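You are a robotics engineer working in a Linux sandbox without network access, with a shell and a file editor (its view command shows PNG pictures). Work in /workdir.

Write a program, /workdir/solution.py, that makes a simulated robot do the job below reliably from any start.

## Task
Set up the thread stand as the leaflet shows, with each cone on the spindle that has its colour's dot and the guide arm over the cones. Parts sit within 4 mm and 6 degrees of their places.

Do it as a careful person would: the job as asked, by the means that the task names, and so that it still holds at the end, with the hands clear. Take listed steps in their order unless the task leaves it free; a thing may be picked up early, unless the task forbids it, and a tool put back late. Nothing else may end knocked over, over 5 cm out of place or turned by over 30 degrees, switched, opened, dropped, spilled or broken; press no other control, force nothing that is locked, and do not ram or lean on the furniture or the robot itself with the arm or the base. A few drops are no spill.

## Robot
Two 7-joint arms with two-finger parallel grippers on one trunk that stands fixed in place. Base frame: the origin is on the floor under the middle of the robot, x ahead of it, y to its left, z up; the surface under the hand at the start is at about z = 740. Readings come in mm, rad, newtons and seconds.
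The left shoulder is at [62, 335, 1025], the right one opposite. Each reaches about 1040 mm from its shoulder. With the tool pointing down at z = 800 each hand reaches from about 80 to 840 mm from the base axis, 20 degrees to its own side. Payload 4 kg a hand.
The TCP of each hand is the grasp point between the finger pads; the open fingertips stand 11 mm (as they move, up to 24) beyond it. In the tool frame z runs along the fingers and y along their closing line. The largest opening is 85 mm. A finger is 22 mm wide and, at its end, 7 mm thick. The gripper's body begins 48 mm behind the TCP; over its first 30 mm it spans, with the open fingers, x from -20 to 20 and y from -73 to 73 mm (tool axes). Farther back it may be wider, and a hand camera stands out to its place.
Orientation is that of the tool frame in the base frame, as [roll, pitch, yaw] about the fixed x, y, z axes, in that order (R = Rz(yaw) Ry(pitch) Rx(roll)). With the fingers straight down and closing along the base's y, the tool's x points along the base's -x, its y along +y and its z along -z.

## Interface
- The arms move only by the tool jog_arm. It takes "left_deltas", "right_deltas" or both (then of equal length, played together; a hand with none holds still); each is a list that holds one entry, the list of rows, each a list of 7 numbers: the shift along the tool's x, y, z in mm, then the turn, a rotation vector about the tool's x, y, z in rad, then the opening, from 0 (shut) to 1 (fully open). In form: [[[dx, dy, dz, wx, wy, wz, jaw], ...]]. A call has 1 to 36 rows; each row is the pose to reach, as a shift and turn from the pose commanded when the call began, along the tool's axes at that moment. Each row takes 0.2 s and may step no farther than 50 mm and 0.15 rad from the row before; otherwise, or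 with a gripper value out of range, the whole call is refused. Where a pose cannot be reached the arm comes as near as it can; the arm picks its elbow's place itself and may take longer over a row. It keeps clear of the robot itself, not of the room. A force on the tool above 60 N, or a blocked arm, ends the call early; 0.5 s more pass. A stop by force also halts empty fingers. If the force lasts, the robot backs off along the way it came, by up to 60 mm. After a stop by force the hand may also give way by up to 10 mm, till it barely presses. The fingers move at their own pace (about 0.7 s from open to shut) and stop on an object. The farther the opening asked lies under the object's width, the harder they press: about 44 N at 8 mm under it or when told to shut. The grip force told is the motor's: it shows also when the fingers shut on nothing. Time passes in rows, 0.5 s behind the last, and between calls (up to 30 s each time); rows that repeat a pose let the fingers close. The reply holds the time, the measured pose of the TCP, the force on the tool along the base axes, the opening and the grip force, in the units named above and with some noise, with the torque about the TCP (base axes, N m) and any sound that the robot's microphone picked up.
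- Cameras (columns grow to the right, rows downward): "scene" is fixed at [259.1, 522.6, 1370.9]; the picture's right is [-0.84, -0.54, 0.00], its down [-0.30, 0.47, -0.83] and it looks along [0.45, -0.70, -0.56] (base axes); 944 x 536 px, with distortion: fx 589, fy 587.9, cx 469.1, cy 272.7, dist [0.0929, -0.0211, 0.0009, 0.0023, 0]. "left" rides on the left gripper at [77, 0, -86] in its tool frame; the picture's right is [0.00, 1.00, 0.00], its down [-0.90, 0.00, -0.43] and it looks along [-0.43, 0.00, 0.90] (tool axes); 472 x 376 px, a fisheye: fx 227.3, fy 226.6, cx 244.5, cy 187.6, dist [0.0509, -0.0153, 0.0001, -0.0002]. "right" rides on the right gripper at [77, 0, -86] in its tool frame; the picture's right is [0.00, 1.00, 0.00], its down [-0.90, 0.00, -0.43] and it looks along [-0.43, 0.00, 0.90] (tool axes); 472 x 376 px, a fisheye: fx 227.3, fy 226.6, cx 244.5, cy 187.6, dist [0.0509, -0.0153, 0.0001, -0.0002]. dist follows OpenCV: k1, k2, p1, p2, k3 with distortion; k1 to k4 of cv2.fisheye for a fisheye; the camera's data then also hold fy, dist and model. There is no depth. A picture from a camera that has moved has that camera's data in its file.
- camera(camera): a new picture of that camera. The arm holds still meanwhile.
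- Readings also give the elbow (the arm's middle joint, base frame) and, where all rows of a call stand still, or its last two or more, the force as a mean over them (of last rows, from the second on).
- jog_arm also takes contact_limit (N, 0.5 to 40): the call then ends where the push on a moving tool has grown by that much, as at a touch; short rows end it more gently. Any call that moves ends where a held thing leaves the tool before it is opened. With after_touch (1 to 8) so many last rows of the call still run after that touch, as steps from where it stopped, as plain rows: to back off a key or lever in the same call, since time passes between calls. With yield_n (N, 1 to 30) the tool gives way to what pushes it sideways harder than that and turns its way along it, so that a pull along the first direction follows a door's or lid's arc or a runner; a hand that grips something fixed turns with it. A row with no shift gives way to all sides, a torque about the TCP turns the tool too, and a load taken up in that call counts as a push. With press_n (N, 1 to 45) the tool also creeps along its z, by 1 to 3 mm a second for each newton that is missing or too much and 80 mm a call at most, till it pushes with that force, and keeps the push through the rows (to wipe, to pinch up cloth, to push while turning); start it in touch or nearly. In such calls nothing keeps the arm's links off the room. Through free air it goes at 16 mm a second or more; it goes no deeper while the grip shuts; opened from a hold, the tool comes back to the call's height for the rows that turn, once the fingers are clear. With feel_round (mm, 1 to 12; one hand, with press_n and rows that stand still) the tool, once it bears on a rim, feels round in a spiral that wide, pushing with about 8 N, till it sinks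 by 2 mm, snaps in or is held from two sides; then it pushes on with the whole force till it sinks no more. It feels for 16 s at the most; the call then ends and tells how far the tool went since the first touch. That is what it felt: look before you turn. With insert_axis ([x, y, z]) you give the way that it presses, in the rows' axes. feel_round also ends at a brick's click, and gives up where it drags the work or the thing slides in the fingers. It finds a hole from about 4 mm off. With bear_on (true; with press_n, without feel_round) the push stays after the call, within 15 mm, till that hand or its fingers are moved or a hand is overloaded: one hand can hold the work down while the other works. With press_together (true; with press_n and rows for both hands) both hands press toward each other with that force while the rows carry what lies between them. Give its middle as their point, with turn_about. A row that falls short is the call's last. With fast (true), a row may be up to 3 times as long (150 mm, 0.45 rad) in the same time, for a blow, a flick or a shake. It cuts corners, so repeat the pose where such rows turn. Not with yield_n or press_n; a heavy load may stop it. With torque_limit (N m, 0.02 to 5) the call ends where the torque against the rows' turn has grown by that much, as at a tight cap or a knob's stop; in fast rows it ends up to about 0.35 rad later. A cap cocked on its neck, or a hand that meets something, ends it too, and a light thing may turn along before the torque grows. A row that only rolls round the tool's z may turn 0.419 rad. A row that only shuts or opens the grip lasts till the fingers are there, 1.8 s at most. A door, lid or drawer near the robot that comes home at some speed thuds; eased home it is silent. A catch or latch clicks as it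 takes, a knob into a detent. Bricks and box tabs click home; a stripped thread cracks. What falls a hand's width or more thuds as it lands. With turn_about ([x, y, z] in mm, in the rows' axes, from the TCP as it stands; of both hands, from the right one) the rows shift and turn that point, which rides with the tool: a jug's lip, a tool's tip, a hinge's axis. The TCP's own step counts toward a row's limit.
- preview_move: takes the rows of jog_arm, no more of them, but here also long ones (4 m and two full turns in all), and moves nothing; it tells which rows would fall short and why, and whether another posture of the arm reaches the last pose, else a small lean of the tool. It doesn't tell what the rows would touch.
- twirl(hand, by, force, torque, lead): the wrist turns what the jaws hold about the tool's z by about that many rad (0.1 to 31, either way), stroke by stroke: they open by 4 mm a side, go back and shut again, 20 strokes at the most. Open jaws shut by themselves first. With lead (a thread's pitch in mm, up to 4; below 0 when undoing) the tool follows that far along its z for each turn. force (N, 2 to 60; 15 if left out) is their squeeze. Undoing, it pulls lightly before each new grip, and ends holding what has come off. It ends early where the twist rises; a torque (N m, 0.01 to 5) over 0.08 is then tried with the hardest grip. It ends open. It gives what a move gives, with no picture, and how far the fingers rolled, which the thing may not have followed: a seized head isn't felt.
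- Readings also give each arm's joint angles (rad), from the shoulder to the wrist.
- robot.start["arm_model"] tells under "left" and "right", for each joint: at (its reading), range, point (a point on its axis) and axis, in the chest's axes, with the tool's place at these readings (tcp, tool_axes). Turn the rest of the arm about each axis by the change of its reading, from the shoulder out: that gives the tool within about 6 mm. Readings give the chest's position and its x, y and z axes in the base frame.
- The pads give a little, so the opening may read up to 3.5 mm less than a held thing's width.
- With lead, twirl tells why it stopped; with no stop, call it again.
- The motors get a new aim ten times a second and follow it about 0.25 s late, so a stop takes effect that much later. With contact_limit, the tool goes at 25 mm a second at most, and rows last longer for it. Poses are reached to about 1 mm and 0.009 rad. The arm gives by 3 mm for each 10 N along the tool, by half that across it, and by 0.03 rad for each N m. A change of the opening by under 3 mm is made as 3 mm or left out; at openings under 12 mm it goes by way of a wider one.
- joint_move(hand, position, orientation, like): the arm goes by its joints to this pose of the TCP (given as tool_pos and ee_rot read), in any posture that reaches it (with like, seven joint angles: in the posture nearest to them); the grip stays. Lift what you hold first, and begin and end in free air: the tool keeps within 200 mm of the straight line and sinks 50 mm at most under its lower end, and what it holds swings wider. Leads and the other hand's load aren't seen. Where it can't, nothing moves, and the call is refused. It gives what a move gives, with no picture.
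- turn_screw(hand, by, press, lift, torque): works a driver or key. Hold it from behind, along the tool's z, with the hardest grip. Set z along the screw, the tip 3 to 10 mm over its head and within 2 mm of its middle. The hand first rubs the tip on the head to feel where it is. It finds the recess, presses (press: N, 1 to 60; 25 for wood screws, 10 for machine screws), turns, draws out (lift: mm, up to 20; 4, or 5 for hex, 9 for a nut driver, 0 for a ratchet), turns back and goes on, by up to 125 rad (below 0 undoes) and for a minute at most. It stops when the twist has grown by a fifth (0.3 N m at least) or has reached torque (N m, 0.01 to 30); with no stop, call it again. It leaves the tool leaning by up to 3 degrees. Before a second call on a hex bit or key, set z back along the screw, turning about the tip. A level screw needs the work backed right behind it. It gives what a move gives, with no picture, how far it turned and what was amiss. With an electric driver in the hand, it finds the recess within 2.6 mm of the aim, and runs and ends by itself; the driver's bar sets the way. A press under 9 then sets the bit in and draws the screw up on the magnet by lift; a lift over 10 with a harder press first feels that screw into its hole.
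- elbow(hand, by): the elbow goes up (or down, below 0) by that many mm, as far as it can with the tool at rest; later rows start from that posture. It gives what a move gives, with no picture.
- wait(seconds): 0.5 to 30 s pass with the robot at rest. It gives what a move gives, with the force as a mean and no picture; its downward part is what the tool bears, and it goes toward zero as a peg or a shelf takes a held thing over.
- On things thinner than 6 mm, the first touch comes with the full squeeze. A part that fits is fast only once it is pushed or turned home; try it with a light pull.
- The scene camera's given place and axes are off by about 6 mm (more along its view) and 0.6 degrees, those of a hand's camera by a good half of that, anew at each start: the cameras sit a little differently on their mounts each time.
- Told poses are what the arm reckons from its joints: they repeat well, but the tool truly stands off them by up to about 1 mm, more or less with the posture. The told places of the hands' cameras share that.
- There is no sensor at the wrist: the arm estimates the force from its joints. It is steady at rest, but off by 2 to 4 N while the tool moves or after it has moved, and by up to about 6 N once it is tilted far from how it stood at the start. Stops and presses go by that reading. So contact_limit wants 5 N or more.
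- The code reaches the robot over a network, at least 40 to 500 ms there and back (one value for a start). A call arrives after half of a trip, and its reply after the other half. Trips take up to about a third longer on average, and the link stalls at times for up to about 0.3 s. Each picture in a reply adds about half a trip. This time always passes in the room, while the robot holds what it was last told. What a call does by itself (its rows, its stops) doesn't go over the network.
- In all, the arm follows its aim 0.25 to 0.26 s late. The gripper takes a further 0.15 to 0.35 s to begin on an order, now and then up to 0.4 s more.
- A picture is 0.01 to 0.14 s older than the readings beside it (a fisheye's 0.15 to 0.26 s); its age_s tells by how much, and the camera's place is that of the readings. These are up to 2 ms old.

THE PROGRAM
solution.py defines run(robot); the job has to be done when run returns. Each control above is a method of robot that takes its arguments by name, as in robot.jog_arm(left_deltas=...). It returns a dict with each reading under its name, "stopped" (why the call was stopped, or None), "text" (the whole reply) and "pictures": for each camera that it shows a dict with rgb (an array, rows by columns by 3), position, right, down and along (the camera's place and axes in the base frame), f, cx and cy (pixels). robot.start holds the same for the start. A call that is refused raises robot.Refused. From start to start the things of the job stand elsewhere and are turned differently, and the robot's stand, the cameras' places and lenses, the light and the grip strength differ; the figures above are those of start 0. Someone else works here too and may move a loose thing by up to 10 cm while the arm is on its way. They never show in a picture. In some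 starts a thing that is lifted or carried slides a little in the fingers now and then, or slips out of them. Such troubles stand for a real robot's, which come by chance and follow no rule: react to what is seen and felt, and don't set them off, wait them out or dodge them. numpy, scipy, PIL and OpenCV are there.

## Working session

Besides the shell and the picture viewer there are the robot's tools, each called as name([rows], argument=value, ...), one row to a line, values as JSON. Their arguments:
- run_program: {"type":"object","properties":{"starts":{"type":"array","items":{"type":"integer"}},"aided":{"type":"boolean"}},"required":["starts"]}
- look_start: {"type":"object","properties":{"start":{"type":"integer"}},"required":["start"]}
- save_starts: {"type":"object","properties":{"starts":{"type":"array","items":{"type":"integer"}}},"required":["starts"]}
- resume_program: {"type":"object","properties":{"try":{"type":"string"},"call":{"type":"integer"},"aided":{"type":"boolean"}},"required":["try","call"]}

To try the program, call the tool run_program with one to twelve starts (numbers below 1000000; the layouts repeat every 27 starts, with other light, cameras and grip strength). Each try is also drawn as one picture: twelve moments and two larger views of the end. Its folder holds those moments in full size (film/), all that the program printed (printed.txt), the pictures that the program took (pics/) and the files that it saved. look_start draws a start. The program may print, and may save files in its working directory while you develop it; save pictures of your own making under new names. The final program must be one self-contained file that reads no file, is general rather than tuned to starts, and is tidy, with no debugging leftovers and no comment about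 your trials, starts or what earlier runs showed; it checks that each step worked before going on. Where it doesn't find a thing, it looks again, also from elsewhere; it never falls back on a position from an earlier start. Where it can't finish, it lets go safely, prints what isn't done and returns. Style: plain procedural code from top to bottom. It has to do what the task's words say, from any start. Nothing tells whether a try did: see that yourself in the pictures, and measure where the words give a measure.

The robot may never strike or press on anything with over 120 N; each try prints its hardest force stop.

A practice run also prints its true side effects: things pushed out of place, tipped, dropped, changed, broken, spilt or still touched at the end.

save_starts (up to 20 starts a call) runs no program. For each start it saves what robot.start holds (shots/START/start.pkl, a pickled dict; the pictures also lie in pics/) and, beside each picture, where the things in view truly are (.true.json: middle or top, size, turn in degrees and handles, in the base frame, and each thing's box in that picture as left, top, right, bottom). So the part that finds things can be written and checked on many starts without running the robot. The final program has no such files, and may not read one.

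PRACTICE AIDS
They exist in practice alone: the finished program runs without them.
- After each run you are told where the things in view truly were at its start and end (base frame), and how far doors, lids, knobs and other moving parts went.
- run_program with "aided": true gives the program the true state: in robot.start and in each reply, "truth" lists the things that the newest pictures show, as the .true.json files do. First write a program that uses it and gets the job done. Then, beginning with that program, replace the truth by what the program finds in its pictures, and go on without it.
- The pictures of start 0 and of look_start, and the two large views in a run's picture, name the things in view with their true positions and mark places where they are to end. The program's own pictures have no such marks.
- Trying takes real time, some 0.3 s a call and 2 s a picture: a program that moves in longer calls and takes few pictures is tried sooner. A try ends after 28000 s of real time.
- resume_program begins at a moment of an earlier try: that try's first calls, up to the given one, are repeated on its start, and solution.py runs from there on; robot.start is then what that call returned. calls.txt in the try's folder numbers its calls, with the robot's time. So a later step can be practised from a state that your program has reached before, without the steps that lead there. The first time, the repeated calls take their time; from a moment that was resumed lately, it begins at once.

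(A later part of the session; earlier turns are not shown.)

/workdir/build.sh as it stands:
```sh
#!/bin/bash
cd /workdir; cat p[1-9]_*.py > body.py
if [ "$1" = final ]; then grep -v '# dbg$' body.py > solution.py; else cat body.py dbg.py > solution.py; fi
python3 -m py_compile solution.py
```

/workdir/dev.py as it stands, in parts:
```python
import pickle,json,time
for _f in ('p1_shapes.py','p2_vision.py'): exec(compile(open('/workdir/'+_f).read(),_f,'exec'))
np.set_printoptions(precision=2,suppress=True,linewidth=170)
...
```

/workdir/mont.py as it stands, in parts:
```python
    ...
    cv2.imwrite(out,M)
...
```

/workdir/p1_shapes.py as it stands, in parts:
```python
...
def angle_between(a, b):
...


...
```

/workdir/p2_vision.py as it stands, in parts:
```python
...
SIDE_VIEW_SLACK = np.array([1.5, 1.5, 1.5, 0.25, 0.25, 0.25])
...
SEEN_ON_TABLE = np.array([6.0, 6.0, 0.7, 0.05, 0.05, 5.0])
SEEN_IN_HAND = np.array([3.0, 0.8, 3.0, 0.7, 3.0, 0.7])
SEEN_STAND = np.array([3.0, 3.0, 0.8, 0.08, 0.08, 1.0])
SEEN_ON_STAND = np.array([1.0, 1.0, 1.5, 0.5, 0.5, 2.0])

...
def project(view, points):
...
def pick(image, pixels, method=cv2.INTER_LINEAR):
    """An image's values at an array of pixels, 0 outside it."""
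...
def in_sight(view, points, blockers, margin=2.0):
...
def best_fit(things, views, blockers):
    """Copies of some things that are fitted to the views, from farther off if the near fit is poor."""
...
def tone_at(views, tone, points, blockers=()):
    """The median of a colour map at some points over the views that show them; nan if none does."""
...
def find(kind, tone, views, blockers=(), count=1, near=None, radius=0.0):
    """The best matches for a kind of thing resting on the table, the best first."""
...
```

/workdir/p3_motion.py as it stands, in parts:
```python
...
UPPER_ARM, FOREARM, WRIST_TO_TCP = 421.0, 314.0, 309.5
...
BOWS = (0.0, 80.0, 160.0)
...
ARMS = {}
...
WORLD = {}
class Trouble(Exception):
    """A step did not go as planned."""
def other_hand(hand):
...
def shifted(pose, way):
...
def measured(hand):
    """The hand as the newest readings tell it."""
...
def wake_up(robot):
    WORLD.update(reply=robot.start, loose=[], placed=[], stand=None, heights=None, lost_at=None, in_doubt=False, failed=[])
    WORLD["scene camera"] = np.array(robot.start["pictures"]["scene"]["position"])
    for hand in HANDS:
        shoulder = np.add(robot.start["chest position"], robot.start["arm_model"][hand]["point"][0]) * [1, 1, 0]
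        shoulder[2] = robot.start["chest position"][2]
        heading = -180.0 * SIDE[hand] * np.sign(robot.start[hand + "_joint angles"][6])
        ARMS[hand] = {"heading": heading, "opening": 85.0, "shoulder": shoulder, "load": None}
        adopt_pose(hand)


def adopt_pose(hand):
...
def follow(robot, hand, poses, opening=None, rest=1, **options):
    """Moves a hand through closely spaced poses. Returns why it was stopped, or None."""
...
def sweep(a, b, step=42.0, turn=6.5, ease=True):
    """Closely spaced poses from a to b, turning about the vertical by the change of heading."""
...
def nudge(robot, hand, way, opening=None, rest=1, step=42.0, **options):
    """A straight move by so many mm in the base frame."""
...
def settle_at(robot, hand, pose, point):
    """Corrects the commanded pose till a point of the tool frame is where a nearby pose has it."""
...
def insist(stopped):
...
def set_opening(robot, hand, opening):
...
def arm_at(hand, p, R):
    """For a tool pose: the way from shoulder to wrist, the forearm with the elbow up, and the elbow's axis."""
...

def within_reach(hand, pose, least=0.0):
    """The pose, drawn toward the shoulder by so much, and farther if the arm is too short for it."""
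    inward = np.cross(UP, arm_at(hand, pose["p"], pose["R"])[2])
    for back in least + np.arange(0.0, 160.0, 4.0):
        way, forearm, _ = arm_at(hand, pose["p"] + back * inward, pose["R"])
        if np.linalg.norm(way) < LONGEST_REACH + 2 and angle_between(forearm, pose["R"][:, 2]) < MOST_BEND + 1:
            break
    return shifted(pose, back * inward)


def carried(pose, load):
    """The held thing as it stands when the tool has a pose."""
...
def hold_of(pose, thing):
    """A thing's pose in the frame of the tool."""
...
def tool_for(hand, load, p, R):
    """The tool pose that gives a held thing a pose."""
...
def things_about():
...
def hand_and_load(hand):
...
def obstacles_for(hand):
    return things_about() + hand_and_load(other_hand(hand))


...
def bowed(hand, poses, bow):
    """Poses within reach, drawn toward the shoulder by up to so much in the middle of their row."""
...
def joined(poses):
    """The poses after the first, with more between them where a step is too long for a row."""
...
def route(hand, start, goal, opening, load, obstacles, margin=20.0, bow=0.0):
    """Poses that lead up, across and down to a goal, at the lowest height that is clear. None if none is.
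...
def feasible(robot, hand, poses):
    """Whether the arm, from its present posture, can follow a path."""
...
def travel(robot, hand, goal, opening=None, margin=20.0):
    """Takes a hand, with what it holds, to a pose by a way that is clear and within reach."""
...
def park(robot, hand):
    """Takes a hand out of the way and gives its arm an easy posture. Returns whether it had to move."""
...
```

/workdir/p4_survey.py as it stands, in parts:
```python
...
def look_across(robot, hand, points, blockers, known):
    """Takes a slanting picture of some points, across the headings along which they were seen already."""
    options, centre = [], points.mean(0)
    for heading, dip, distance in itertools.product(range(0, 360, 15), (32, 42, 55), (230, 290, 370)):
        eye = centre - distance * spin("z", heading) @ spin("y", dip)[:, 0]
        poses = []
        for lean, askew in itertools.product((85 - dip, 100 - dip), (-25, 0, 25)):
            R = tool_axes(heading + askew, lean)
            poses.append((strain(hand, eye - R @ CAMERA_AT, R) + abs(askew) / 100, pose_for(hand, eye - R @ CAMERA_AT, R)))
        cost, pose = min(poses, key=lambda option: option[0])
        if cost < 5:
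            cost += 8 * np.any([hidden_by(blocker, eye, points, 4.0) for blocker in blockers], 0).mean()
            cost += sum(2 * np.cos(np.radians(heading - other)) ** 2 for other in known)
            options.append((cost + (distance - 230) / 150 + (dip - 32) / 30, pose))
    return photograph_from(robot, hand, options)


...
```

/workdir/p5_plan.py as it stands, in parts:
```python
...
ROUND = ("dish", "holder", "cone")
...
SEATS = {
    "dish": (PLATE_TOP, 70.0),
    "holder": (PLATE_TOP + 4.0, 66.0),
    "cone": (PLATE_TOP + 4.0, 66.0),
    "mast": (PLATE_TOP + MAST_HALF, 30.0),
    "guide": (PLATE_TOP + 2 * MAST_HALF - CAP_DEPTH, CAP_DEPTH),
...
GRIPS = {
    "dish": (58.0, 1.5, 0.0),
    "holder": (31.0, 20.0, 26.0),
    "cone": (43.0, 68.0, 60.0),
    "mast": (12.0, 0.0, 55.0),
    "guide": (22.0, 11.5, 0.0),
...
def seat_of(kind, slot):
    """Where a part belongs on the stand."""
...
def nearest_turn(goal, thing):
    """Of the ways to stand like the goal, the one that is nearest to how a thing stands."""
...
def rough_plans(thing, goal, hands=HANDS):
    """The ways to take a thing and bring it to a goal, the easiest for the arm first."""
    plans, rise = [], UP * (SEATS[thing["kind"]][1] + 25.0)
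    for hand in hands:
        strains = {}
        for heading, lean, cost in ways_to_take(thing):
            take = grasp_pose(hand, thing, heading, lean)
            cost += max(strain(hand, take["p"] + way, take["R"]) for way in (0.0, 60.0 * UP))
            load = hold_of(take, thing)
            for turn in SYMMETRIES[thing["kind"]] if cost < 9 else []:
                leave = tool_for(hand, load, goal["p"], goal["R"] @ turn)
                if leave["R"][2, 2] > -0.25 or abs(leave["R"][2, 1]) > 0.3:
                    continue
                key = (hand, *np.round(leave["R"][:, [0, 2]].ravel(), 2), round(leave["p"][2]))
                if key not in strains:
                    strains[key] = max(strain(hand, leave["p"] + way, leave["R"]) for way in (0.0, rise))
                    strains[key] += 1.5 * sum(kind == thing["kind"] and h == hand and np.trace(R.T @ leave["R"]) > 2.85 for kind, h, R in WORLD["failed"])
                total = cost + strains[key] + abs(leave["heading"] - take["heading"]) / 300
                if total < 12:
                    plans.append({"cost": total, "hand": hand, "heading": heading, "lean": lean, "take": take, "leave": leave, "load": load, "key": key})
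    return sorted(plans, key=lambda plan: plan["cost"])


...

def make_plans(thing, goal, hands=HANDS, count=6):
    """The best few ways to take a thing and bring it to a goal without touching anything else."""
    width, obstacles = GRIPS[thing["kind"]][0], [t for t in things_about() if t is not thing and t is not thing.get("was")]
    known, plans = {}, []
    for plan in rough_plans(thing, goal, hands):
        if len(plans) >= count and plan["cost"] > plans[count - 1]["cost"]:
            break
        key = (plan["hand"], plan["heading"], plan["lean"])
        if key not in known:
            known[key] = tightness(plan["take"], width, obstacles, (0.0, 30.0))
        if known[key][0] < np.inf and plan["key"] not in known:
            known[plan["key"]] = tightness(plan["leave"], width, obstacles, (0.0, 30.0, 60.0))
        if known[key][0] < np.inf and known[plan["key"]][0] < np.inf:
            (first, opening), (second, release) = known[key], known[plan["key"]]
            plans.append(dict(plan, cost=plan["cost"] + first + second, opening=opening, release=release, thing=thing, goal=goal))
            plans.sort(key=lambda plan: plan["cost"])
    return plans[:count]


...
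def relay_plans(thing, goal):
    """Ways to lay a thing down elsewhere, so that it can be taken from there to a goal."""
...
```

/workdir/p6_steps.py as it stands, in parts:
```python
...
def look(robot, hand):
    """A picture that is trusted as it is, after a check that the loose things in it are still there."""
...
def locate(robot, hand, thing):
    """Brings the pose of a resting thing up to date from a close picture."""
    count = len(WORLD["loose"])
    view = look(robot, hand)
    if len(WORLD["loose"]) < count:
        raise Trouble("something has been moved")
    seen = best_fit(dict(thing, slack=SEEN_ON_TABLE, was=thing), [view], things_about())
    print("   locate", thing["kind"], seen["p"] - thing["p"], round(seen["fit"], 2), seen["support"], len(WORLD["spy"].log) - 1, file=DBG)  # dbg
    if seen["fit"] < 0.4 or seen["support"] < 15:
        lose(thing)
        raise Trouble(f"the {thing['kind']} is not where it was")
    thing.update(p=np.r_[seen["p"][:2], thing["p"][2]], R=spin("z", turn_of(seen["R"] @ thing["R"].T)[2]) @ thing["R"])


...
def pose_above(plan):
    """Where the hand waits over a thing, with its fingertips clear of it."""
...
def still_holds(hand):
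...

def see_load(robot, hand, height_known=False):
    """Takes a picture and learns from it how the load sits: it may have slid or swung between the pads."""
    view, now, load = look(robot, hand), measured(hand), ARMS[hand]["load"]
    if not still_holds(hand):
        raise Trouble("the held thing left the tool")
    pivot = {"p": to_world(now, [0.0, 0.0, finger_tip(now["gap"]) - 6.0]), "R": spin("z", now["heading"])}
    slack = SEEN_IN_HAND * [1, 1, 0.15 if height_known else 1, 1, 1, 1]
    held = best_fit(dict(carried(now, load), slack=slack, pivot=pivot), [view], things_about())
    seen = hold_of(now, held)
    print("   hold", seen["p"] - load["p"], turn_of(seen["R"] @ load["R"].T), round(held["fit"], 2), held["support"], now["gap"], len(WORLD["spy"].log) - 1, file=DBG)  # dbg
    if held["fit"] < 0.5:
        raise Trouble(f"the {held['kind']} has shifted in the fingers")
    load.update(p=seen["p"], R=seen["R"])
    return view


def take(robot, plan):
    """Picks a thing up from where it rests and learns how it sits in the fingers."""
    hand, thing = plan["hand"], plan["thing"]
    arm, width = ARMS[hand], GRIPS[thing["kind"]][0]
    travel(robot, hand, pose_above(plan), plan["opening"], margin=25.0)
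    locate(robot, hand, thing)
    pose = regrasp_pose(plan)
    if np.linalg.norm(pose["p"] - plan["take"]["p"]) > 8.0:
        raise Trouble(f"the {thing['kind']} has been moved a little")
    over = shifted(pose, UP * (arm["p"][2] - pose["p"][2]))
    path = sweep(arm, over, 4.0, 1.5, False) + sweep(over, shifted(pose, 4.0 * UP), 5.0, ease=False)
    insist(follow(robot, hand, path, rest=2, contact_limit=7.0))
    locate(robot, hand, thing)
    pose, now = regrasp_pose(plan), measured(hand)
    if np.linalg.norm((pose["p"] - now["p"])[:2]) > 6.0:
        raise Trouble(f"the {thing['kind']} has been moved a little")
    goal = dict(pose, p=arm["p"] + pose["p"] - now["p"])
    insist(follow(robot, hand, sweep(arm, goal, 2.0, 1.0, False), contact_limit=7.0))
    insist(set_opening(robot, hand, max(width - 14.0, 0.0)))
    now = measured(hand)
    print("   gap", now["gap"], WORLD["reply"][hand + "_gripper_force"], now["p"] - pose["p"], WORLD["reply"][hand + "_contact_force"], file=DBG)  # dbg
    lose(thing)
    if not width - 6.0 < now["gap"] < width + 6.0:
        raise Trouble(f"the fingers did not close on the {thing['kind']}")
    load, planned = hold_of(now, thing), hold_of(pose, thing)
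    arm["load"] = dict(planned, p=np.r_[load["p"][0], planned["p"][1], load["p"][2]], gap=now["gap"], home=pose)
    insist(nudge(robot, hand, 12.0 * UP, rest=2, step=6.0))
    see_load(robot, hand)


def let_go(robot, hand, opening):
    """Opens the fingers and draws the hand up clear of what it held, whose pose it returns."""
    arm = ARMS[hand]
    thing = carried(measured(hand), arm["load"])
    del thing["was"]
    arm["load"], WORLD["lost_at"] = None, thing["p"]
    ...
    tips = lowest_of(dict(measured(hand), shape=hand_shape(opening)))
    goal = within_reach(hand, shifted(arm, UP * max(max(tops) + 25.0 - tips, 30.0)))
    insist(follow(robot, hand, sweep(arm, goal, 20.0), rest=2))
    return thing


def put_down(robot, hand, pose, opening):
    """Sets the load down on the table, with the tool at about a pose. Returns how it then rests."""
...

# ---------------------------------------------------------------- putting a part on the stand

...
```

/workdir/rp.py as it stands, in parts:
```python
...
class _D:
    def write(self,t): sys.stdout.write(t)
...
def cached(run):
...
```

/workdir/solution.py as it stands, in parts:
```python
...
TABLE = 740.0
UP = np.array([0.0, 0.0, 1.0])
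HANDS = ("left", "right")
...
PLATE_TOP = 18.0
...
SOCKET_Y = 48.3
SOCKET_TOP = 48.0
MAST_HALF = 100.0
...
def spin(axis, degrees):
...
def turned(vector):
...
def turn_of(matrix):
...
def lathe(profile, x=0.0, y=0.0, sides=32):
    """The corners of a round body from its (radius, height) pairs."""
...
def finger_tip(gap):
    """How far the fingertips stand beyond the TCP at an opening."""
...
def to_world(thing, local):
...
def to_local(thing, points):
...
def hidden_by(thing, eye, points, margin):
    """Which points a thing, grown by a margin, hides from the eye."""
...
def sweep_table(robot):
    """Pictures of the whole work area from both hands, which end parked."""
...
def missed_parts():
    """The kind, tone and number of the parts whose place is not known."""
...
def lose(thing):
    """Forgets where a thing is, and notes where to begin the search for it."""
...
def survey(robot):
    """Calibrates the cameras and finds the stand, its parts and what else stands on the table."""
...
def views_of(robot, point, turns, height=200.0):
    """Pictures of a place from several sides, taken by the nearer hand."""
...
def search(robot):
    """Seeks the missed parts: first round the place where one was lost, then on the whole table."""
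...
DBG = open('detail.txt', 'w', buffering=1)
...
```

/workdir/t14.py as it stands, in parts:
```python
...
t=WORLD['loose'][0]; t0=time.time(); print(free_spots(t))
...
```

```bash
cd /workdir && python3 - <<'E'
def sub(s,a,b,new):
    i=s.index(a); j=s.index(b,i) if b else len(s)
    return s[:i]+new+s[j:]
s=open('p2_vision.py').read()
s=s.replace('SEEN_ON_STAND = np.array([1.0, 1.0, 1.5, 0.5, 0.5, 2.0])','SEEN_ON_STAND = np.array([1.0, 1.0, 2.0, 0.8, 0.8, 2.0])\nSEEN_IN_SOCKET = np.array([0.6, 0.6, 0.3, 0.7, 0.7, 0.7])')
open('p2_vision.py','w').write(s)
s=open('p3_motion.py').read()
s=s.replace('placed=[], stand=None, heights=None, lost_at=None, in_doubt=False, failed=[])','placed=[], unsure=[], failed=[], stand=None, heights=None, lost_at=None, in_doubt=False)')
s=s.replace('    return things_about() + hand_and_load(other','    return things_about() + WORLD["unsure"] + hand_and_load(other')
open('p3_motion.py','w').write(s)
s=open('p5_plan.py').read()
s=s.replace('UP * (SEATS[thing["kind"]][1] + 25.0)\n','UP * (SEATS[thing["kind"]][1] + (45.0 if thing["kind"] == "mast" else 25.0))\n')
open('p5_plan.py','w').write(s)

s=open('p6_steps.py').read()
s=s.replace('''    seen = best_fit(dict(thing, slack=SEEN_ON_TABLE, was=thing), [view], things_about())''','''    [seen] = best_fit([dict(thing, slack=SEEN_ON_TABLE, was=thing)], [view], things_about())''')
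s=s.replace('seen["fit"] < 0.4 or seen["support"] < 15','seen["fit"] < 0.4 or seen["shown"] < 20').replace('["support"]','["shown"]')
s=sub(s,'def see_load','def take(','''def insist_on_hold(hand):
    if not still_holds(hand):
        raise Trouble("the held thing left the tool")


def load_guess(hand, swing=0.0):
    """The load as a thing to be fitted: it may have slid between the pads, or swung about them."""
    now = measured(hand)
    held, pads = carried(now, ARMS[hand]["load"]), to_world(now, [0.0, 0.0, finger_tip(now["gap"]) - 8.0])
    turn = turned(swing * now["R"][:, 1])
    pivot = {"p": pads, "R": spin("z", now["heading"])}
    return dict(held, p=pads + turn @ (held["p"] - pads), R=turn @ held["R"], slack=SEEN_IN_HAND, pivot=pivot)


def note_hold(hand, held):
    seen, load = hold_of(measured(hand), held), ARMS[hand]["load"]
    print("   hold", seen["p"] - load["p"], turn_of(seen["R"] @ load["R"].T), round(held["fit"], 2), held["shown"], measured(hand)["gap"], len(WORLD["spy"].log) - 1, file=DBG)  # dbg
    load.update(p=seen["p"], R=seen["R"])


def see_load(robot, hand):
    """Takes a picture and learns from it how the load sits in the fingers."""
    view, best = look(robot, hand), None
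    insist_on_hold(hand)
    for swing in (0.0, 6.0, -6.0, 14.0, -14.0):
        [held] = best_fit([load_guess(hand, swing)], [view], things_about())
        if best is None or held["fit"] > best["fit"] + 0.06:
            best = held
        if best["fit"] > 0.75:
            break
    if best["fit"] < 0.5:
        raise Trouble(f"the {best['kind']} has shifted in the fingers")
    note_hold(hand, best)
    return view


''')
s=s.replace('''    goal = within_reach(hand, shifted(arm, UP * max(max(tops) + 25.0 - tips, 30.0)))
    insist(follow(robot, hand, sweep(arm, goal, 20.0), rest=2))
''','''    draw_up(robot, hand, max(max(tops) + 25.0 - tips, 30.0))
''')
s=s.replace('''def let_go(''','''def draw_up(robot, hand, height):
    arm = ARMS[hand]
    follow(robot, hand, joined([arm] + bowed(hand, sweep(arm, shifted(arm, UP * height), 20.0), 0.0)), rest=2)


def let_go(''')
s=s.replace('''    if not still_holds(hand):
        raise Trouble("the held thing left the tool")
    return let_go''','''    insist_on_hold(hand)
    return let_go''')
s=sub(s,'# ---------------------------------------------------------------- putting a part',None,'''# ---------------------------------------------------------------- checking the stand

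ORDER = ["dish"] * 3 + ["holder"] * 3 + ["cone"] * 3 + ["mast", "guide"]


def parts_to_go():
    """The kinds that the stand still lacks, in the leaflet's order."""
    kinds = list(ORDER)
    for part in WORLD["placed"]:
        kinds.remove(part["kind"])
    return kinds


def free_seats(kind):
    taken = [part["slot"] for part in WORLD["placed"] if part["kind"] == kind]
    return [seat_of(kind, slot) for slot in (1, 0, 2)[: ORDER.count(kind)] if slot not in taken]


def stand_guess():
    """The stand, level on the table, as a thing to be fitted."""
    stand = WORLD["stand"]
    level = spin("z", np.degrees(np.arctan2(stand["R"][1, 0], stand["R"][0, 0])))
    return dict(stand, p=np.r_[stand["p"][:2], TABLE], R=level, slack=SEEN_STAND, was=stand)


def part_guess(part):
    """A part on its seat as a thing to be fitted. The mast may lean in its socket."""
    seat = seat_of(part["kind"], part["slot"])
    guess = dict(part, p=seat["p"], R=nearest_turn(seat, part), slack=SEEN_ON_STAND, was=part)
    if part["kind"] == "mast":
        guess.update(slack=SEEN_IN_SOCKET, pivot=dict(seat, p=seat["p"] - 85.0 * UP))
    return guess


def move_stand(seen):
    """Gives the stand, and the parts on it, the pose in which it was seen."""
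    stand = WORLD["stand"]
    print("   stand", seen["p"] - stand["p"], turn_of(seen["R"] @ stand["R"].T)[2].round(2), round(seen["fit"], 2), seen["shown"], file=DBG)  # dbg
    for part in WORLD["placed"] + WORLD["unsure"]:
        part.update(p=to_world(seen, to_local(stand, part["p"])), R=seen["R"] @ stand["R"].T @ part["R"])
    stand.update(p=seen["p"], R=seen["R"])


def see_stand(views, blockers=()):
    """Fits the stand to some views. Returns False if they show that it is not in its place."""
    [seen] = best_fit([stand_guess()], views, things_about() + list(blockers))
    if seen["fit"] > 0.6 and seen["shown"] > 70:
        move_stand(seen)
    return seen["fit"] > 0.6 or seen["shown"] < 25


def holder_shows(holder, views):
    """Whether a light holder covers its dark dish; None if the views can't tell."""
    spots = to_world(holder, lathe([(10, 0), (16, 0), (22, 1), (27.5, 7)], sides=24))
    blockers = [part for part in WORLD["placed"] if part["slot"] != holder["slot"]]
    covered, bare = [], []
    for view in views:
        seen = spots[in_sight(view, spots, blockers)]
        light = pick(view["maps"]["light"], project(view, seen))
        covered.extend(light[hidden_by(holder, view["p"], seen, -2.0)])
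        bare.extend(light[~hidden_by(holder, view["p"], seen, 2.0)])
    return bool(np.median(covered) > 1.4 * np.median(bare)) if min(len(covered), len(bare)) > 8 else None


def is_seated(part, views):
    """Whether the views show a part on its seat; None if they can't tell."""
    if part["kind"] == "holder":
        return holder_shows(part, views)
    guess = part_guess(part)
    [seen] = best_fit([guess], views, things_about())
    print("   seen", part["kind"], to_local(WORLD["stand"], seen["p"]), turn_of(WORLD["stand"]["R"].T @ nearest_turn(seen, WORLD["stand"])), round(seen["fit"], 2), seen["shown"], len(WORLD["spy"].log) - 1, file=DBG)  # dbg
    if seen["shown"] < 40:
        return None
    if part["kind"] == "cone" and tone_at(views, part["tone"], to_world(part, lathe([(17, 40), (17, 70)], sides=8))) < 0.5:
        return False
    if seen["fit"] < 0.55 or np.linalg.norm(seen["p"] - guess["p"]) > 6.0:
        return False
    if part["kind"] not in ROUND:
        part.update(p=seen["p"], R=seen["R"])
    return True


def inspect_stand(robot, turns=(50, -50)):
    """Looks where the stand is, on the whole table if need be, and which of its seats are filled."""
    stand = WORLD["stand"]
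    views = views_of(robot, stand["p"], turns, 330.0 if len(parts_to_go()) < 3 else 260.0)
    if not (views and see_stand(views)):
        views += sweep_table(robot)
        for found in find("stand", "plain", views, WORLD["loose"]):
            move_stand(dict(found, R=max((found["R"], found["R"] @ spin("z", 180)), key=lambda R: np.trace(R.T @ stand["R"]))))
        if not see_stand(views):
            raise Trouble("the stand is not to be seen")
    WORLD["in_doubt"] = False
    for kind in parts_to_go()[:1]:
        if any(missed[0] == kind for missed in missed_parts()):
            WORLD["placed"] += [seat for seat in free_seats(kind) if is_seated(seat, views)]
    uppermost = {(part["slot"], part["kind"] in ROUND or part["kind"]): part for part in WORLD["placed"]}
    for part in uppermost.values():
        if is_seated(part, views) is False:
            print(f"A {part['kind']} is not on its seat.")
            lose(part)
            WORLD["unsure"].append(part)


# ---------------------------------------------------------------- putting a part on the stand


def height_over(hand, seat):
    insist_on_hold(hand)
    return (carried(measured(hand), ARMS[hand]["load"])["p"] - seat["p"])[2]


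def views_from_side(robot, hand, seat):
    """Pictures by the other hand of the place where a held mast or guide meets its seat."""
    mouth = to_world(WORLD["stand"], [0.0, SOCKET_Y, SOCKET_TOP if seat["kind"] == "mast" else PLATE_TOP + 2 * MAST_HALF])
    points = mouth + np.outer((0, 15, 40, 70) if seat["kind"] == "mast" else (12, -5, -35, -80), UP)
    blockers = [measured(hand)] + [part for part in WORLD["placed"] if part["kind"] == "cone"]
    views, known = [], [ARMS[hand]["heading"]]
    for _ in range(2):
        view = look_across(robot, other_hand(hand), points, blockers, known)
        insist_on_hold(hand)
        if view is None:
            break
        views.append(dict(view, slack=SIDE_VIEW_SLACK))
        way = mouth - view["p"]
        known += [np.degrees(np.arctan2(way[1], way[0]))] * 2
    return views


def see_together(hand, views):
    """Fits the held part, the stand and the mast on it to pictures from several sides."""
    masts = [part for part in WORLD["placed"] if part["kind"] == "mast"]
    held, stand, *seen = best_fit([load_guess(hand), stand_guess()] + [part_guess(mast) for mast in masts], views, things_about())
    print("   together", len(views), [round(t["fit"], 2) for t in (held, stand, *seen)], [(t["p"] - t["was"]["p"]).round(1) for t in seen], [v["p"].round() for v in views], file=DBG)  # dbg
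    if min(thing["fit"] for thing in (held, stand, *seen)) > 0.45:
        note_hold(hand, held)
        move_stand(stand)
        for mast, fitted in zip(masts, seen):
            mast.update(p=fitted["p"], R=fitted["R"])


def line_up(robot, hand, seat):
    """Looks at the held part and the stand together and brings the one straight over the other."""
    kind, load = seat["kind"], ARMS[hand]["load"]
    for count in range(3):
        views = views_from_side(robot, hand, seat) if count and kind not in ROUND else []
        views.append(see_load(robot, hand))
        if not see_stand(views[-1:], hand_and_load(hand)[1:]):
            WORLD["in_doubt"] = True
            raise Trouble("the stand is not where it was")
        if len(views) > 1:
            see_together(hand, views)
        seat, now = seat_of(kind, seat["slot"]), measured(hand)
        height = SEATS[kind][1] + (4.0 if len(views) > 1 else 7.0)
        pose = tool_for(hand, load, seat["p"] + height * seat["R"][:, 2], nearest_turn(seat, carried(now, load)))
        error = max(np.linalg.norm((pose["p"] - now["p"])[:2]), np.linalg.norm(turn_of(pose["R"] @ now["R"].T)))
        mouth = to_local(pose, to_world(carried(pose, load), [0, 0, 0]) - (kind == "mast") * MAST_HALF * UP)
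        settle_at(robot, hand, pose, mouth)
        print("   lined", round(error, 2), to_world(pose, mouth) - to_world(measured(hand), mouth), turn_of(pose["R"] @ measured(hand)["R"].T), file=DBG)  # dbg
        if error < 3.0 if kind in ROUND else count and error < 8.0:
            break
    return seat


def lower_onto(robot, hand, seat, force):
    """Lowers the load toward its seat, slowly where it may touch, till it meets a force."""
    arm, gone, poses = ARMS[hand], 0.0, []
    depth = height_over(hand, seat) - {"dish": 2.0, "holder": 0.5, "cone": 0.0}.get(seat["kind"], -3.0)
    while gone < depth:
        gone = min(gone + (2.0 if gone < 18.0 or gone > depth - 10.0 else 5.0), depth)
        poses.append(shifted(arm, -gone * seat["R"][:, 2]))
    follow(robot, hand, poses, rest=2, contact_limit=force)
    print("   lowered", height_over(hand, seat).round(2), WORLD["reply"][hand + "_contact_force"], file=DBG)  # dbg


def feel_for_hole(robot, hand, seat):
    """Rubs the load round on the rim that it has met, till it sinks in."""
    down = ARMS[hand]["R"].T @ -seat["R"][:, 2]
    follow(robot, hand, [shifted(ARMS[hand], 0.0)], rest=0, press_n=8.0, feel_round=4.0, insert_axis=down.tolist())
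    adopt_pose(hand)
    print("   felt", seat["kind"], height_over(hand, seat).round(1), len(WORLD["spy"].log) - 1)  # dbg


def put_on(robot, plan):
    """Puts the held part on its seat and checks that it is there."""
    hand, kind = plan["hand"], plan["thing"]["kind"]
    load, seat, entry = ARMS[hand]["load"], seat_of(kind, plan["goal"]["slot"]), SEATS[kind][1]
    travel(robot, hand, tool_for(hand, load, seat["p"] + (entry + 9.0) * UP, nearest_turn(seat, carried(plan["leave"], load))), margin=15.0)
    for _ in range(3):
        seat = line_up(robot, hand, seat)
        if OFFSET: nudge(robot, hand, spin("z", 137.0 * len(WORLD["spy"].log)) @ [OFFSET + (kind in ROUND), 0, 0], rest=2)  # dbg
        lower_onto(robot, hand, seat, 7.0)
        if abs(height_over(hand, seat) - entry) < 7.0:
            feel_for_hole(robot, hand, seat)
        if 3.5 < height_over(hand, seat) < entry - 7.0:
            lower_onto(robot, hand, seat, 12.0)
        if height_over(hand, seat) < 7.0:
            break
        print("   touched at", round(height_over(hand, seat), 1), len(WORLD["spy"].log))  # dbg
        insist(nudge(robot, hand, UP * (entry + 7.0 - height_over(hand, seat)), rest=2, step=10.0))
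    else:
        WORLD["in_doubt"] = True
        raise Trouble(f"the {kind} does not go on")
    left = let_go(robot, hand, plan["release"])
    part = dict(seat, R=nearest_turn(seat, left))
    WORLD["placed"].append(part)
    WORLD["lost_at"] = None
    views = [look(robot, hand)]
    WORLD["in_doubt"] = not (see_stand(views) and is_seated(part, views))
    if WORLD["in_doubt"]: print("   doubt", kind, len(WORLD["spy"].log))  # dbg


# ---------------------------------------------------------------- the job


def whole_path(plan, bow):
    """The poses of a plan, from where the hand is now. None if there is no clear way."""
    hand, thing = plan["hand"], plan["thing"]
    above, lifted = pose_above(plan), shifted(plan["take"], 12.0 * UP)
    over = shifted(plan["leave"], UP * (SEATS[thing["kind"]][1] + 9.0 if "slot" in plan["goal"] else 25.0))
    others = [t for t in obstacles_for(hand) if t is not thing]
    there = route(hand, ARMS[hand], above, plan["opening"], None, obstacles_for(hand), 25.0, bow)
    onward = there and route(hand, lifted, over, GRIPS[thing["kind"]][0], plan["load"], others, 15.0, bow)
    return onward and there + sweep(above, plan["take"]) + onward + sweep(over, plan["leave"])


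def can_do(robot, plan):
    paths = (whole_path(plan, bow) for bow in BOWS[:2])
    return any(path and feasible(robot, plan["hand"], path) for path in paths)


def first_feasible(robot, plans):
    """The best plan that the arm can carry out, with the other hand taken out of its way."""
    for rank, plan in enumerate(sorted(plans, key=lambda plan: plan["cost"])[:10]):
        park(robot, other_hand(plan["hand"]))
        if can_do(robot, plan) or rank == 0 and park(robot, plan["hand"]) and can_do(robot, plan):
            return plan
    return None


def install_next(robot, kind):
    """Brings one more part of a kind to its place, or to where it can be taken for that."""
    things = [thing for thing in WORLD["loose"] if thing["kind"] == kind]
    jobs = [(thing, seat) for thing in things for seat in [s for s in free_seats(kind) if s["tone"] == thing["tone"]][:1]]
    plans = [plan for thing, seat in jobs for plan in make_plans(thing, seat)]
    plan = first_feasible(robot, [plan for plan in plans if plan["cost"] < 7.0])
    if plan is None:
        plans = [plan for plan in plans if plan["cost"] >= 7.0]
        plan = first_feasible(robot, plans + [plan for thing, seat in jobs for plan in relay_plans(thing, seat)])
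    if plan is None:
        raise Trouble(f"there is no way to bring a {kind} to its place")
    print(kind, plan["thing"]["p"], plan["hand"], round(plan["cost"], 1), round(plan["take"]["heading"]), round(plan["leave"]["heading"]), plan["lean"], "slot" in plan["goal"], len(WORLD["spy"].log), file=DBG)  # dbg
    take(robot, plan)
    WORLD["failed"].append((kind, plan["hand"], plan["leave"]["R"]))
    (put_on if "slot" in plan["goal"] else relay)(robot, plan)
    WORLD["failed"].pop()


def free_hand(robot, hand):
    """After a setback: puts back what a hand still holds, opens it and draws it up."""
    arm = ARMS[hand]
    if still_holds(hand):
        try:
            put_down(robot, hand, arm["load"]["home"], arm["load"]["gap"] + 14.0)
        except Trouble as trouble:
            print("Could not put the part back:", trouble)
    if arm["load"]:
        WORLD.update(lost_at=measured(hand)["p"], unsure=free_seats(arm["load"]["thing"]["kind"]), in_doubt=True)
        arm["load"] = None
    if arm["p"][2] < TABLE + 280.0:
        gap = measured(hand)["gap"]
        set_opening(robot, hand, min(gap + 10.0, 85.0) if arm["opening"] < gap - 3.0 else arm["opening"])
        draw_up(robot, hand, min(TABLE + 280.0 - arm["p"][2], 120.0))


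def next_step(robot):
    """Does the next thing that the job needs. Returns whether the job is done."""
    if WORLD["heights"] is None:
        survey(robot)
    if WORLD["in_doubt"] or not parts_to_go():
        inspect_stand(robot)
    if not parts_to_go():
        return True
    kind = parts_to_go()[0]
    if missed_parts() and (WORLD["lost_at"] is not None or not any(t["kind"] == kind for t in WORLD["loose"])):
        search(robot)
    if not missed_parts():
        WORLD.update(unsure=[], lost_at=None)
    if not any(t["kind"] == kind for t in WORLD["loose"]):
        WORLD["in_doubt"] = True
        raise Trouble(f"no {kind} is to be seen")
    install_next(robot, kind)
    return False


def attempt(action, robot, *arguments):
    """Runs an action and returns what it returns, or None after telling what went wrong."""
    try:
        return action(robot, *arguments)
    except (Trouble, robot.Refused) as trouble:
        print("Setback:", trouble)
        print("   at", len(WORLD["spy"].log), "placed", len(WORLD["placed"]))  # dbg
        return None


def run(robot):
    wake_up(robot)
    setbacks, most, done = 0, 0, False
    while not done and setbacks < 6:
        done = attempt(next_step, robot)
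        if done is None:
            setbacks += 1
            for hand in HANDS:
                attempt(free_hand, robot, hand)
        if len(WORLD["placed"]) > most:
            setbacks, most = 0, len(WORLD["placed"])
    for hand in HANDS:
        attempt(park, robot, hand)
    print("The stand is set up." if done else "Not done: " + ", ".join(parts_to_go() or ["the last check"]))


OFFSET = 0.0  # dbg
''')
open('p6_steps.py','w').write(s)
E
./build.sh && python3 -m pyflakes solution.py 2>/dev/null; grep -n "support\|but=" p?_*.py; ls t*.py; sed -n 1,60p t14.py
```

```text
t1.py
t10.py
t11.py
t12.py
t13.py
t14.py
t15.py
t16.py
t17.py
t2.py
t3.py
t4.py
t5.py
t6.py
t7.py
t8.py
t9.py
tab.py
exec(open('/workdir/rp.py').read())
class S: log=[]
rb=Replay('009_start19'); wake_up(rb); WORLD['spy']=S; t0=time.time(); survey(rb); print(time.time()-t0,WORLD['dots'],[(t['kind'],round(t['score'],2),round(t['fit'],2),t['R'][2,2].round(1)) for t in WORLD['loose']])
for kind,slot in zip(ORDER[:-1],[0,1,2]*3+[1]):
    t=[t for t in WORLD['loose'] if t['kind']==kind][0]; lose(t); g=seat_of(kind,slot); WORLD['placed'].append(dict(t,p=g['p'],R=g['R'],slot=slot))
t=WORLD['loose'][0]; t0=time.time(); print(free_spots(t))
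for p in relay_plans(t,seat_of('guide',1)): print(p['cost'],p['hand'],p['lean'],p['take']['heading'],p['leave']['heading'],p['goal']['p'])
print(time.time()-t0)
```

```bash
cd /workdir && cat > t18.py <<'E'
# dry run of the planning with a perfect arm and no pictures
exec(open('/workdir/rp.py').read())
import io
def feasible(robot,hand,poses): return True
def follow(robot,hand,poses,opening=None,rest=1,**o):
    a=ARMS[hand]
    for p,q in zip([a]+list(poses),poses):
        d,t=np.linalg.norm(p['p']-q['p']),np.linalg.norm(turn_of(p['R'].T@q['R']))
        assert d<50 and t<8.55,(d,t)
    if opening is not None: a['opening']=opening
    a.update(p=poses[-1]['p'],R=poses[-1]['R'],heading=poses[-1]['heading']); r=WORLD['reply']
    r[hand+'_tool_pos']=a['p']; r[hand+'_ee_rot']=Rotation.from_matrix(a['R']).as_euler('xyz'); r[hand+'_finger_gap']=max(a['opening'],a['load']['gap'] if a['load'] else 0)
def photograph(robot,hand): return {'p':to_world(ARMS[hand],CAMERA_AT)}
class RB:
    def joint_move(self,**k): return WORLD['reply']
for s in sys.argv[1:]:
    cached(f'010_start{s}'); WORLD.update(unsure=[],failed=[],in_doubt=False); WORLD['reply']=dict(WORLD['reply']); out=[]
    print('==',s,WORLD['stand']['p'],round(np.degrees(np.arctan2(*WORLD['stand']['R'][1::-1,0]))))
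    for kind in ORDER:
        t0=time.time()
        things=[t for t in WORLD['loose'] if t['kind']==kind]
        jobs=[(t,seat) for t in things for seat in [x for x in free_seats(kind) if x['tone']==t['tone']][:1]]
        plan=first_feasible(RB(),[p for t,seat in jobs for p in make_plans(t,seat)])
        if plan is None: print('  no direct plan',kind); continue
        h=plan['hand']; travel(RB(),h,pose_above(plan),plan['opening'],25.0); follow(0,h,sweep(ARMS[h],shifted(plan['take'],12*UP)),0)
        lose(plan['thing']); ARMS[h]['load']=dict(plan['load'],gap=GRIPS[kind][0]); follow(0,h,[ARMS[h]],0)
        travel(RB(),h,shifted(plan['leave'],UP*(SEATS[kind][1]+9)),margin=15.0); t1=time.time()
        if kind not in ROUND:
            vs=views_from_side(RB(),h,plan['goal']); m=plan['goal']['p']-(kind=='mast')*70*UP
            print('  ',kind,h,round(plan['cost'],1),'head',round(plan['leave']['heading']),[(round(np.degrees(np.arctan2(*(m-v['p'])[1::-1]))),round(np.linalg.norm(m-v['p'])),round(90-angle_between((v['p']-m)/np.linalg.norm(m-v['p']),UP))) for v in vs],round(t1-t0,1),round(time.time()-t1,1))
        else: out.append(round(t1-t0,1))
        ARMS[h]['load']=None; WORLD['placed'].append(plan['goal']); draw_up(0,h,40)
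    print('  ',out)
E
python3 t18.py 0 1 2 3 5 6 7 8 9 10
```

```text
== 0 [ 676.77 -178.42  739.74] -88
   mast left 1.6 head -178 [(75, 248, 38)] 0.5 0.6
   guide right 2.5 head 92 [(-15, 228, 31), (-105, 228, 31)] 0.2 0.3
   [3.6, 2.4, 0.7, 1.2, 0.7, 0.4, 0.5, 0.5, 0.2]
== 1 [583.19  -4.42 739.62] -85
   mast right 3.0 head -85 [(30, 248, 38), (-60, 252, 47)] 0.3 0.3
   guide right 0.8 head 5 [(-105, 228, 31), (-15, 287, 41)] 0.2 0.5
   [6.2, 4.2, 2.3, 0.6, 0.4, 0.3, 0.7, 0.6, 0.3]
== 2 [697.25 115.39 739.46] 91
   mast left 1.1 head 91 [(-15, 248, 38), (75, 252, 47)] 0.1 0.3
  no direct plan guide
   [2.7, 1.8, 0.7, 0.7, 0.7, 0.3, 0.5, 0.3, 0.4]
== 3 [611.4   -0.66 739.69] -95
   mast left 1.7 head 85 [(-30, 248, 38), (60, 252, 47)] 0.3 0.3
   guide right 0.9 head 85 [(-45, 228, 31), (15, 228, 31)] 0.1 0.3
   [4.7, 3.2, 1.3, 0.7, 0.5, 0.4, 0.7, 0.5, 0.3]
== 5 [634.75  34.09 739.69] -87
   mast left 1.7 head 93 [(-30, 248, 38), (60, 252, 47)] 0.3 0.3
   guide right 1.8 head 93 [(-15, 228, 31), (45, 228, 31)] 0.2 0.3
   [4.4, 2.9, 1.1, 0.6, 0.4, 0.3, 0.5, 0.3, 0.2]
== 6 [ 689.26 -139.57  739.6 ] -82
   mast left 1.2 head -172 [(90, 248, 38), (-30, 248, 38)] 0.3 0.3
  no direct plan guide
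   [4.5, 3.6, 2.1, 0.8, 0.4, 0.5, 0.6, 0.5, 0.3]
== 7 [ 668.85 -161.57  739.57] -85
   mast left 1.2 head -175 [(75, 248, 38), (-30, 312, 46)] 0.3 0.4
  no direct plan guide
   [3.2, 2.1, 0.9, 1.0, 0.5, 0.4, 0.6, 0.5, 0.3]
== 8 [ 689.47 -122.24  739.71] 176
   mast left 1.4 head -184 [(75, 248, 38), (-45, 312, 46)] 0.3 0.4
   guide right 0.9 head -4 [(-105, 228, 31)] 0.3 0.6
   [3.7, 1.6, 1.9, 1.0, 0.9, 0.5, 0.5, 0.4, 0.2]
== 9 [636.87 -43.7  739.74] -69
   mast left 1.8 head -159 [(105, 248, 38), (-15, 308, 37)] 0.2 0.4
  no direct plan guide
   [3.7, 3.0, 1.0, 0.8, 0.5, 0.6, 0.5, 0.4, 0.2]
== 10 [593.37 -74.34 739.6 ] -97
   mast left 1.3 head 83 [(-30, 252, 47), (60, 252, 47)] 0.4 0.3
   guide right 0.4 head -7 [(-120, 228, 31), (-30, 287, 41)] 0.2 0.5
   [4.9, 3.6, 1.9, 0.7, 0.5, 0.3, 0.5, 0.5, 0.2]
```

```bash
cd /workdir && python3 - <<'E'
s=open('p3_motion.py').read()
s=s.replace('''def within_reach(''','''def arm_line(hand, pose):
    """Points along the middle of an arm, from its shoulder to its palm."""
    way, forearm, _ = arm_at(hand, pose["p"], pose["R"])
    shoulder = ARMS[hand]["shoulder"]
    joints = [shoulder, shoulder + way - FOREARM * forearm, shoulder + way, pose["p"] - 100.0 * pose["R"][:, 2]]
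    return np.vstack([np.linspace(a, b, 8) for a, b in zip(joints, joints[1:])])


def within_reach(''')
open('p3_motion.py','w').write(s)
s=open('p4_survey.py').read()
s=s.replace('''    options, centre = [], points.mean(0)
''','''    options, centre = [], points.mean(0)
    other_arm = arm_line(other_hand(hand), ARMS[other_hand(hand)])
''')
s=s.replace('''        if cost < 5:
            cost += 8''','''        apart = np.linalg.norm(arm_line(hand, pose)[:, None] - other_arm, axis=2).min()
        if cost < 5 and apart > 160:
            cost += max(220 - apart, 0) / 40
            cost += 8''')
open('p4_survey.py','w').write(s)
E
python3 t18.py 0 1 3 6 7 8 9 10 | grep -v '^   \[' ; sed -i 's/^OFFSET = 0.0/OFFSET = 2.5/' p6_steps.py; ./build.sh
```

```text
== 0 [ 676.77 -178.42  739.74] -88
   mast left 1.6 head -178 [(75, 248, 38), (90, 248, 38)] 0.5 0.3
   guide right 2.5 head 92 [(-15, 228, 31), (-105, 228, 31)] 0.2 0.3
== 1 [583.19  -4.42 739.62] -85
   mast right 3.0 head -85 [(-15, 256, 59), (-105, 248, 38)] 0.3 0.3
   guide right 0.8 head 5 [(-105, 228, 31), (-15, 287, 41)] 0.2 0.4
== 3 [611.4   -0.66 739.69] -95
   mast left 1.7 head 85 [(15, 256, 59), (105, 248, 38)] 0.3 0.4
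   guide right 0.9 head 85 [(-45, 228, 31), (-105, 228, 31)] 0.1 0.4
== 6 [ 689.26 -139.57  739.6 ] -82
   mast left 1.2 head -172 [(90, 248, 38), (75, 248, 38)] 0.3 0.3
  no direct plan guide
== 7 [ 668.85 -161.57  739.57] -85
   mast left 1.2 head -175 [(75, 248, 38), (105, 252, 47)] 0.3 0.3
  no direct plan guide
== 8 [ 689.47 -122.24  739.71] 176
   mast left 1.4 head -184 [(75, 248, 38), (105, 248, 38)] 0.3 0.3
   guide right 0.9 head -4 [(-105, 228, 31), (-45, 228, 31)] 0.1 0.5
== 9 [636.87 -43.7  739.74] -69
   mast left 1.8 head -159 [(105, 248, 38), (90, 248, 38)] 0.3 0.3
  no direct plan guide
== 10 [593.37 -74.34 739.6 ] -97
   mast left 1.3 head 83 [(-30, 252, 47), (60, 252, 47)] 0.4 0.3
   guide right 0.4 head -7 [(-120, 228, 31), (-30, 287, 41)] 0.2 0.5
```

```bash
cd /workdir && python3 - <<'E'
s=open('p5_plan.py').read()
s=s.replace('''def make_plans(''','''def blind_spot(pose, goal):
    """Whether the cones hide the socket from a hand that brings the mast to it."""
    if goal["kind"] != "mast" or "slot" not in goal:
        return False
    eye, mouth = to_world(pose, CAMERA_AT) + 35.0 * UP, to_world(WORLD["stand"], [[0.0, SOCKET_Y, SOCKET_TOP]])
    return any(hidden_by(part, eye, mouth, 0.0)[0] for part in WORLD["placed"])


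def make_plans(''')
s=s.replace('''            plans.append(dict(plan, cost=plan["cost"] + first + second, opening''','''            cost = plan["cost"] + first + second + 2.0 * blind_spot(plan["leave"], goal)
            plans.append(dict(plan, cost=cost, opening''')
open('p5_plan.py','w').write(s)
E
python3 t18.py 0 6 7 8 9 | grep mast ; ./build.sh
```

```text
   mast right 1.8 head -88 [(-15, 256, 59), (-105, 248, 38)] 0.3 0.3
   mast left 1.4 head 98 [(-15, 252, 47), (75, 248, 38)] 0.4 0.3
   mast left 1.5 head 95 [(-30, 252, 47), (60, 252, 47)] 0.4 0.3
   mast left 1.4 head -184 [(75, 248, 38), (105, 248, 38)] 0.3 0.3
   mast left 2.7 head 111 [(45, 252, 47), (-15, 252, 47)] 0.3 0.3
```

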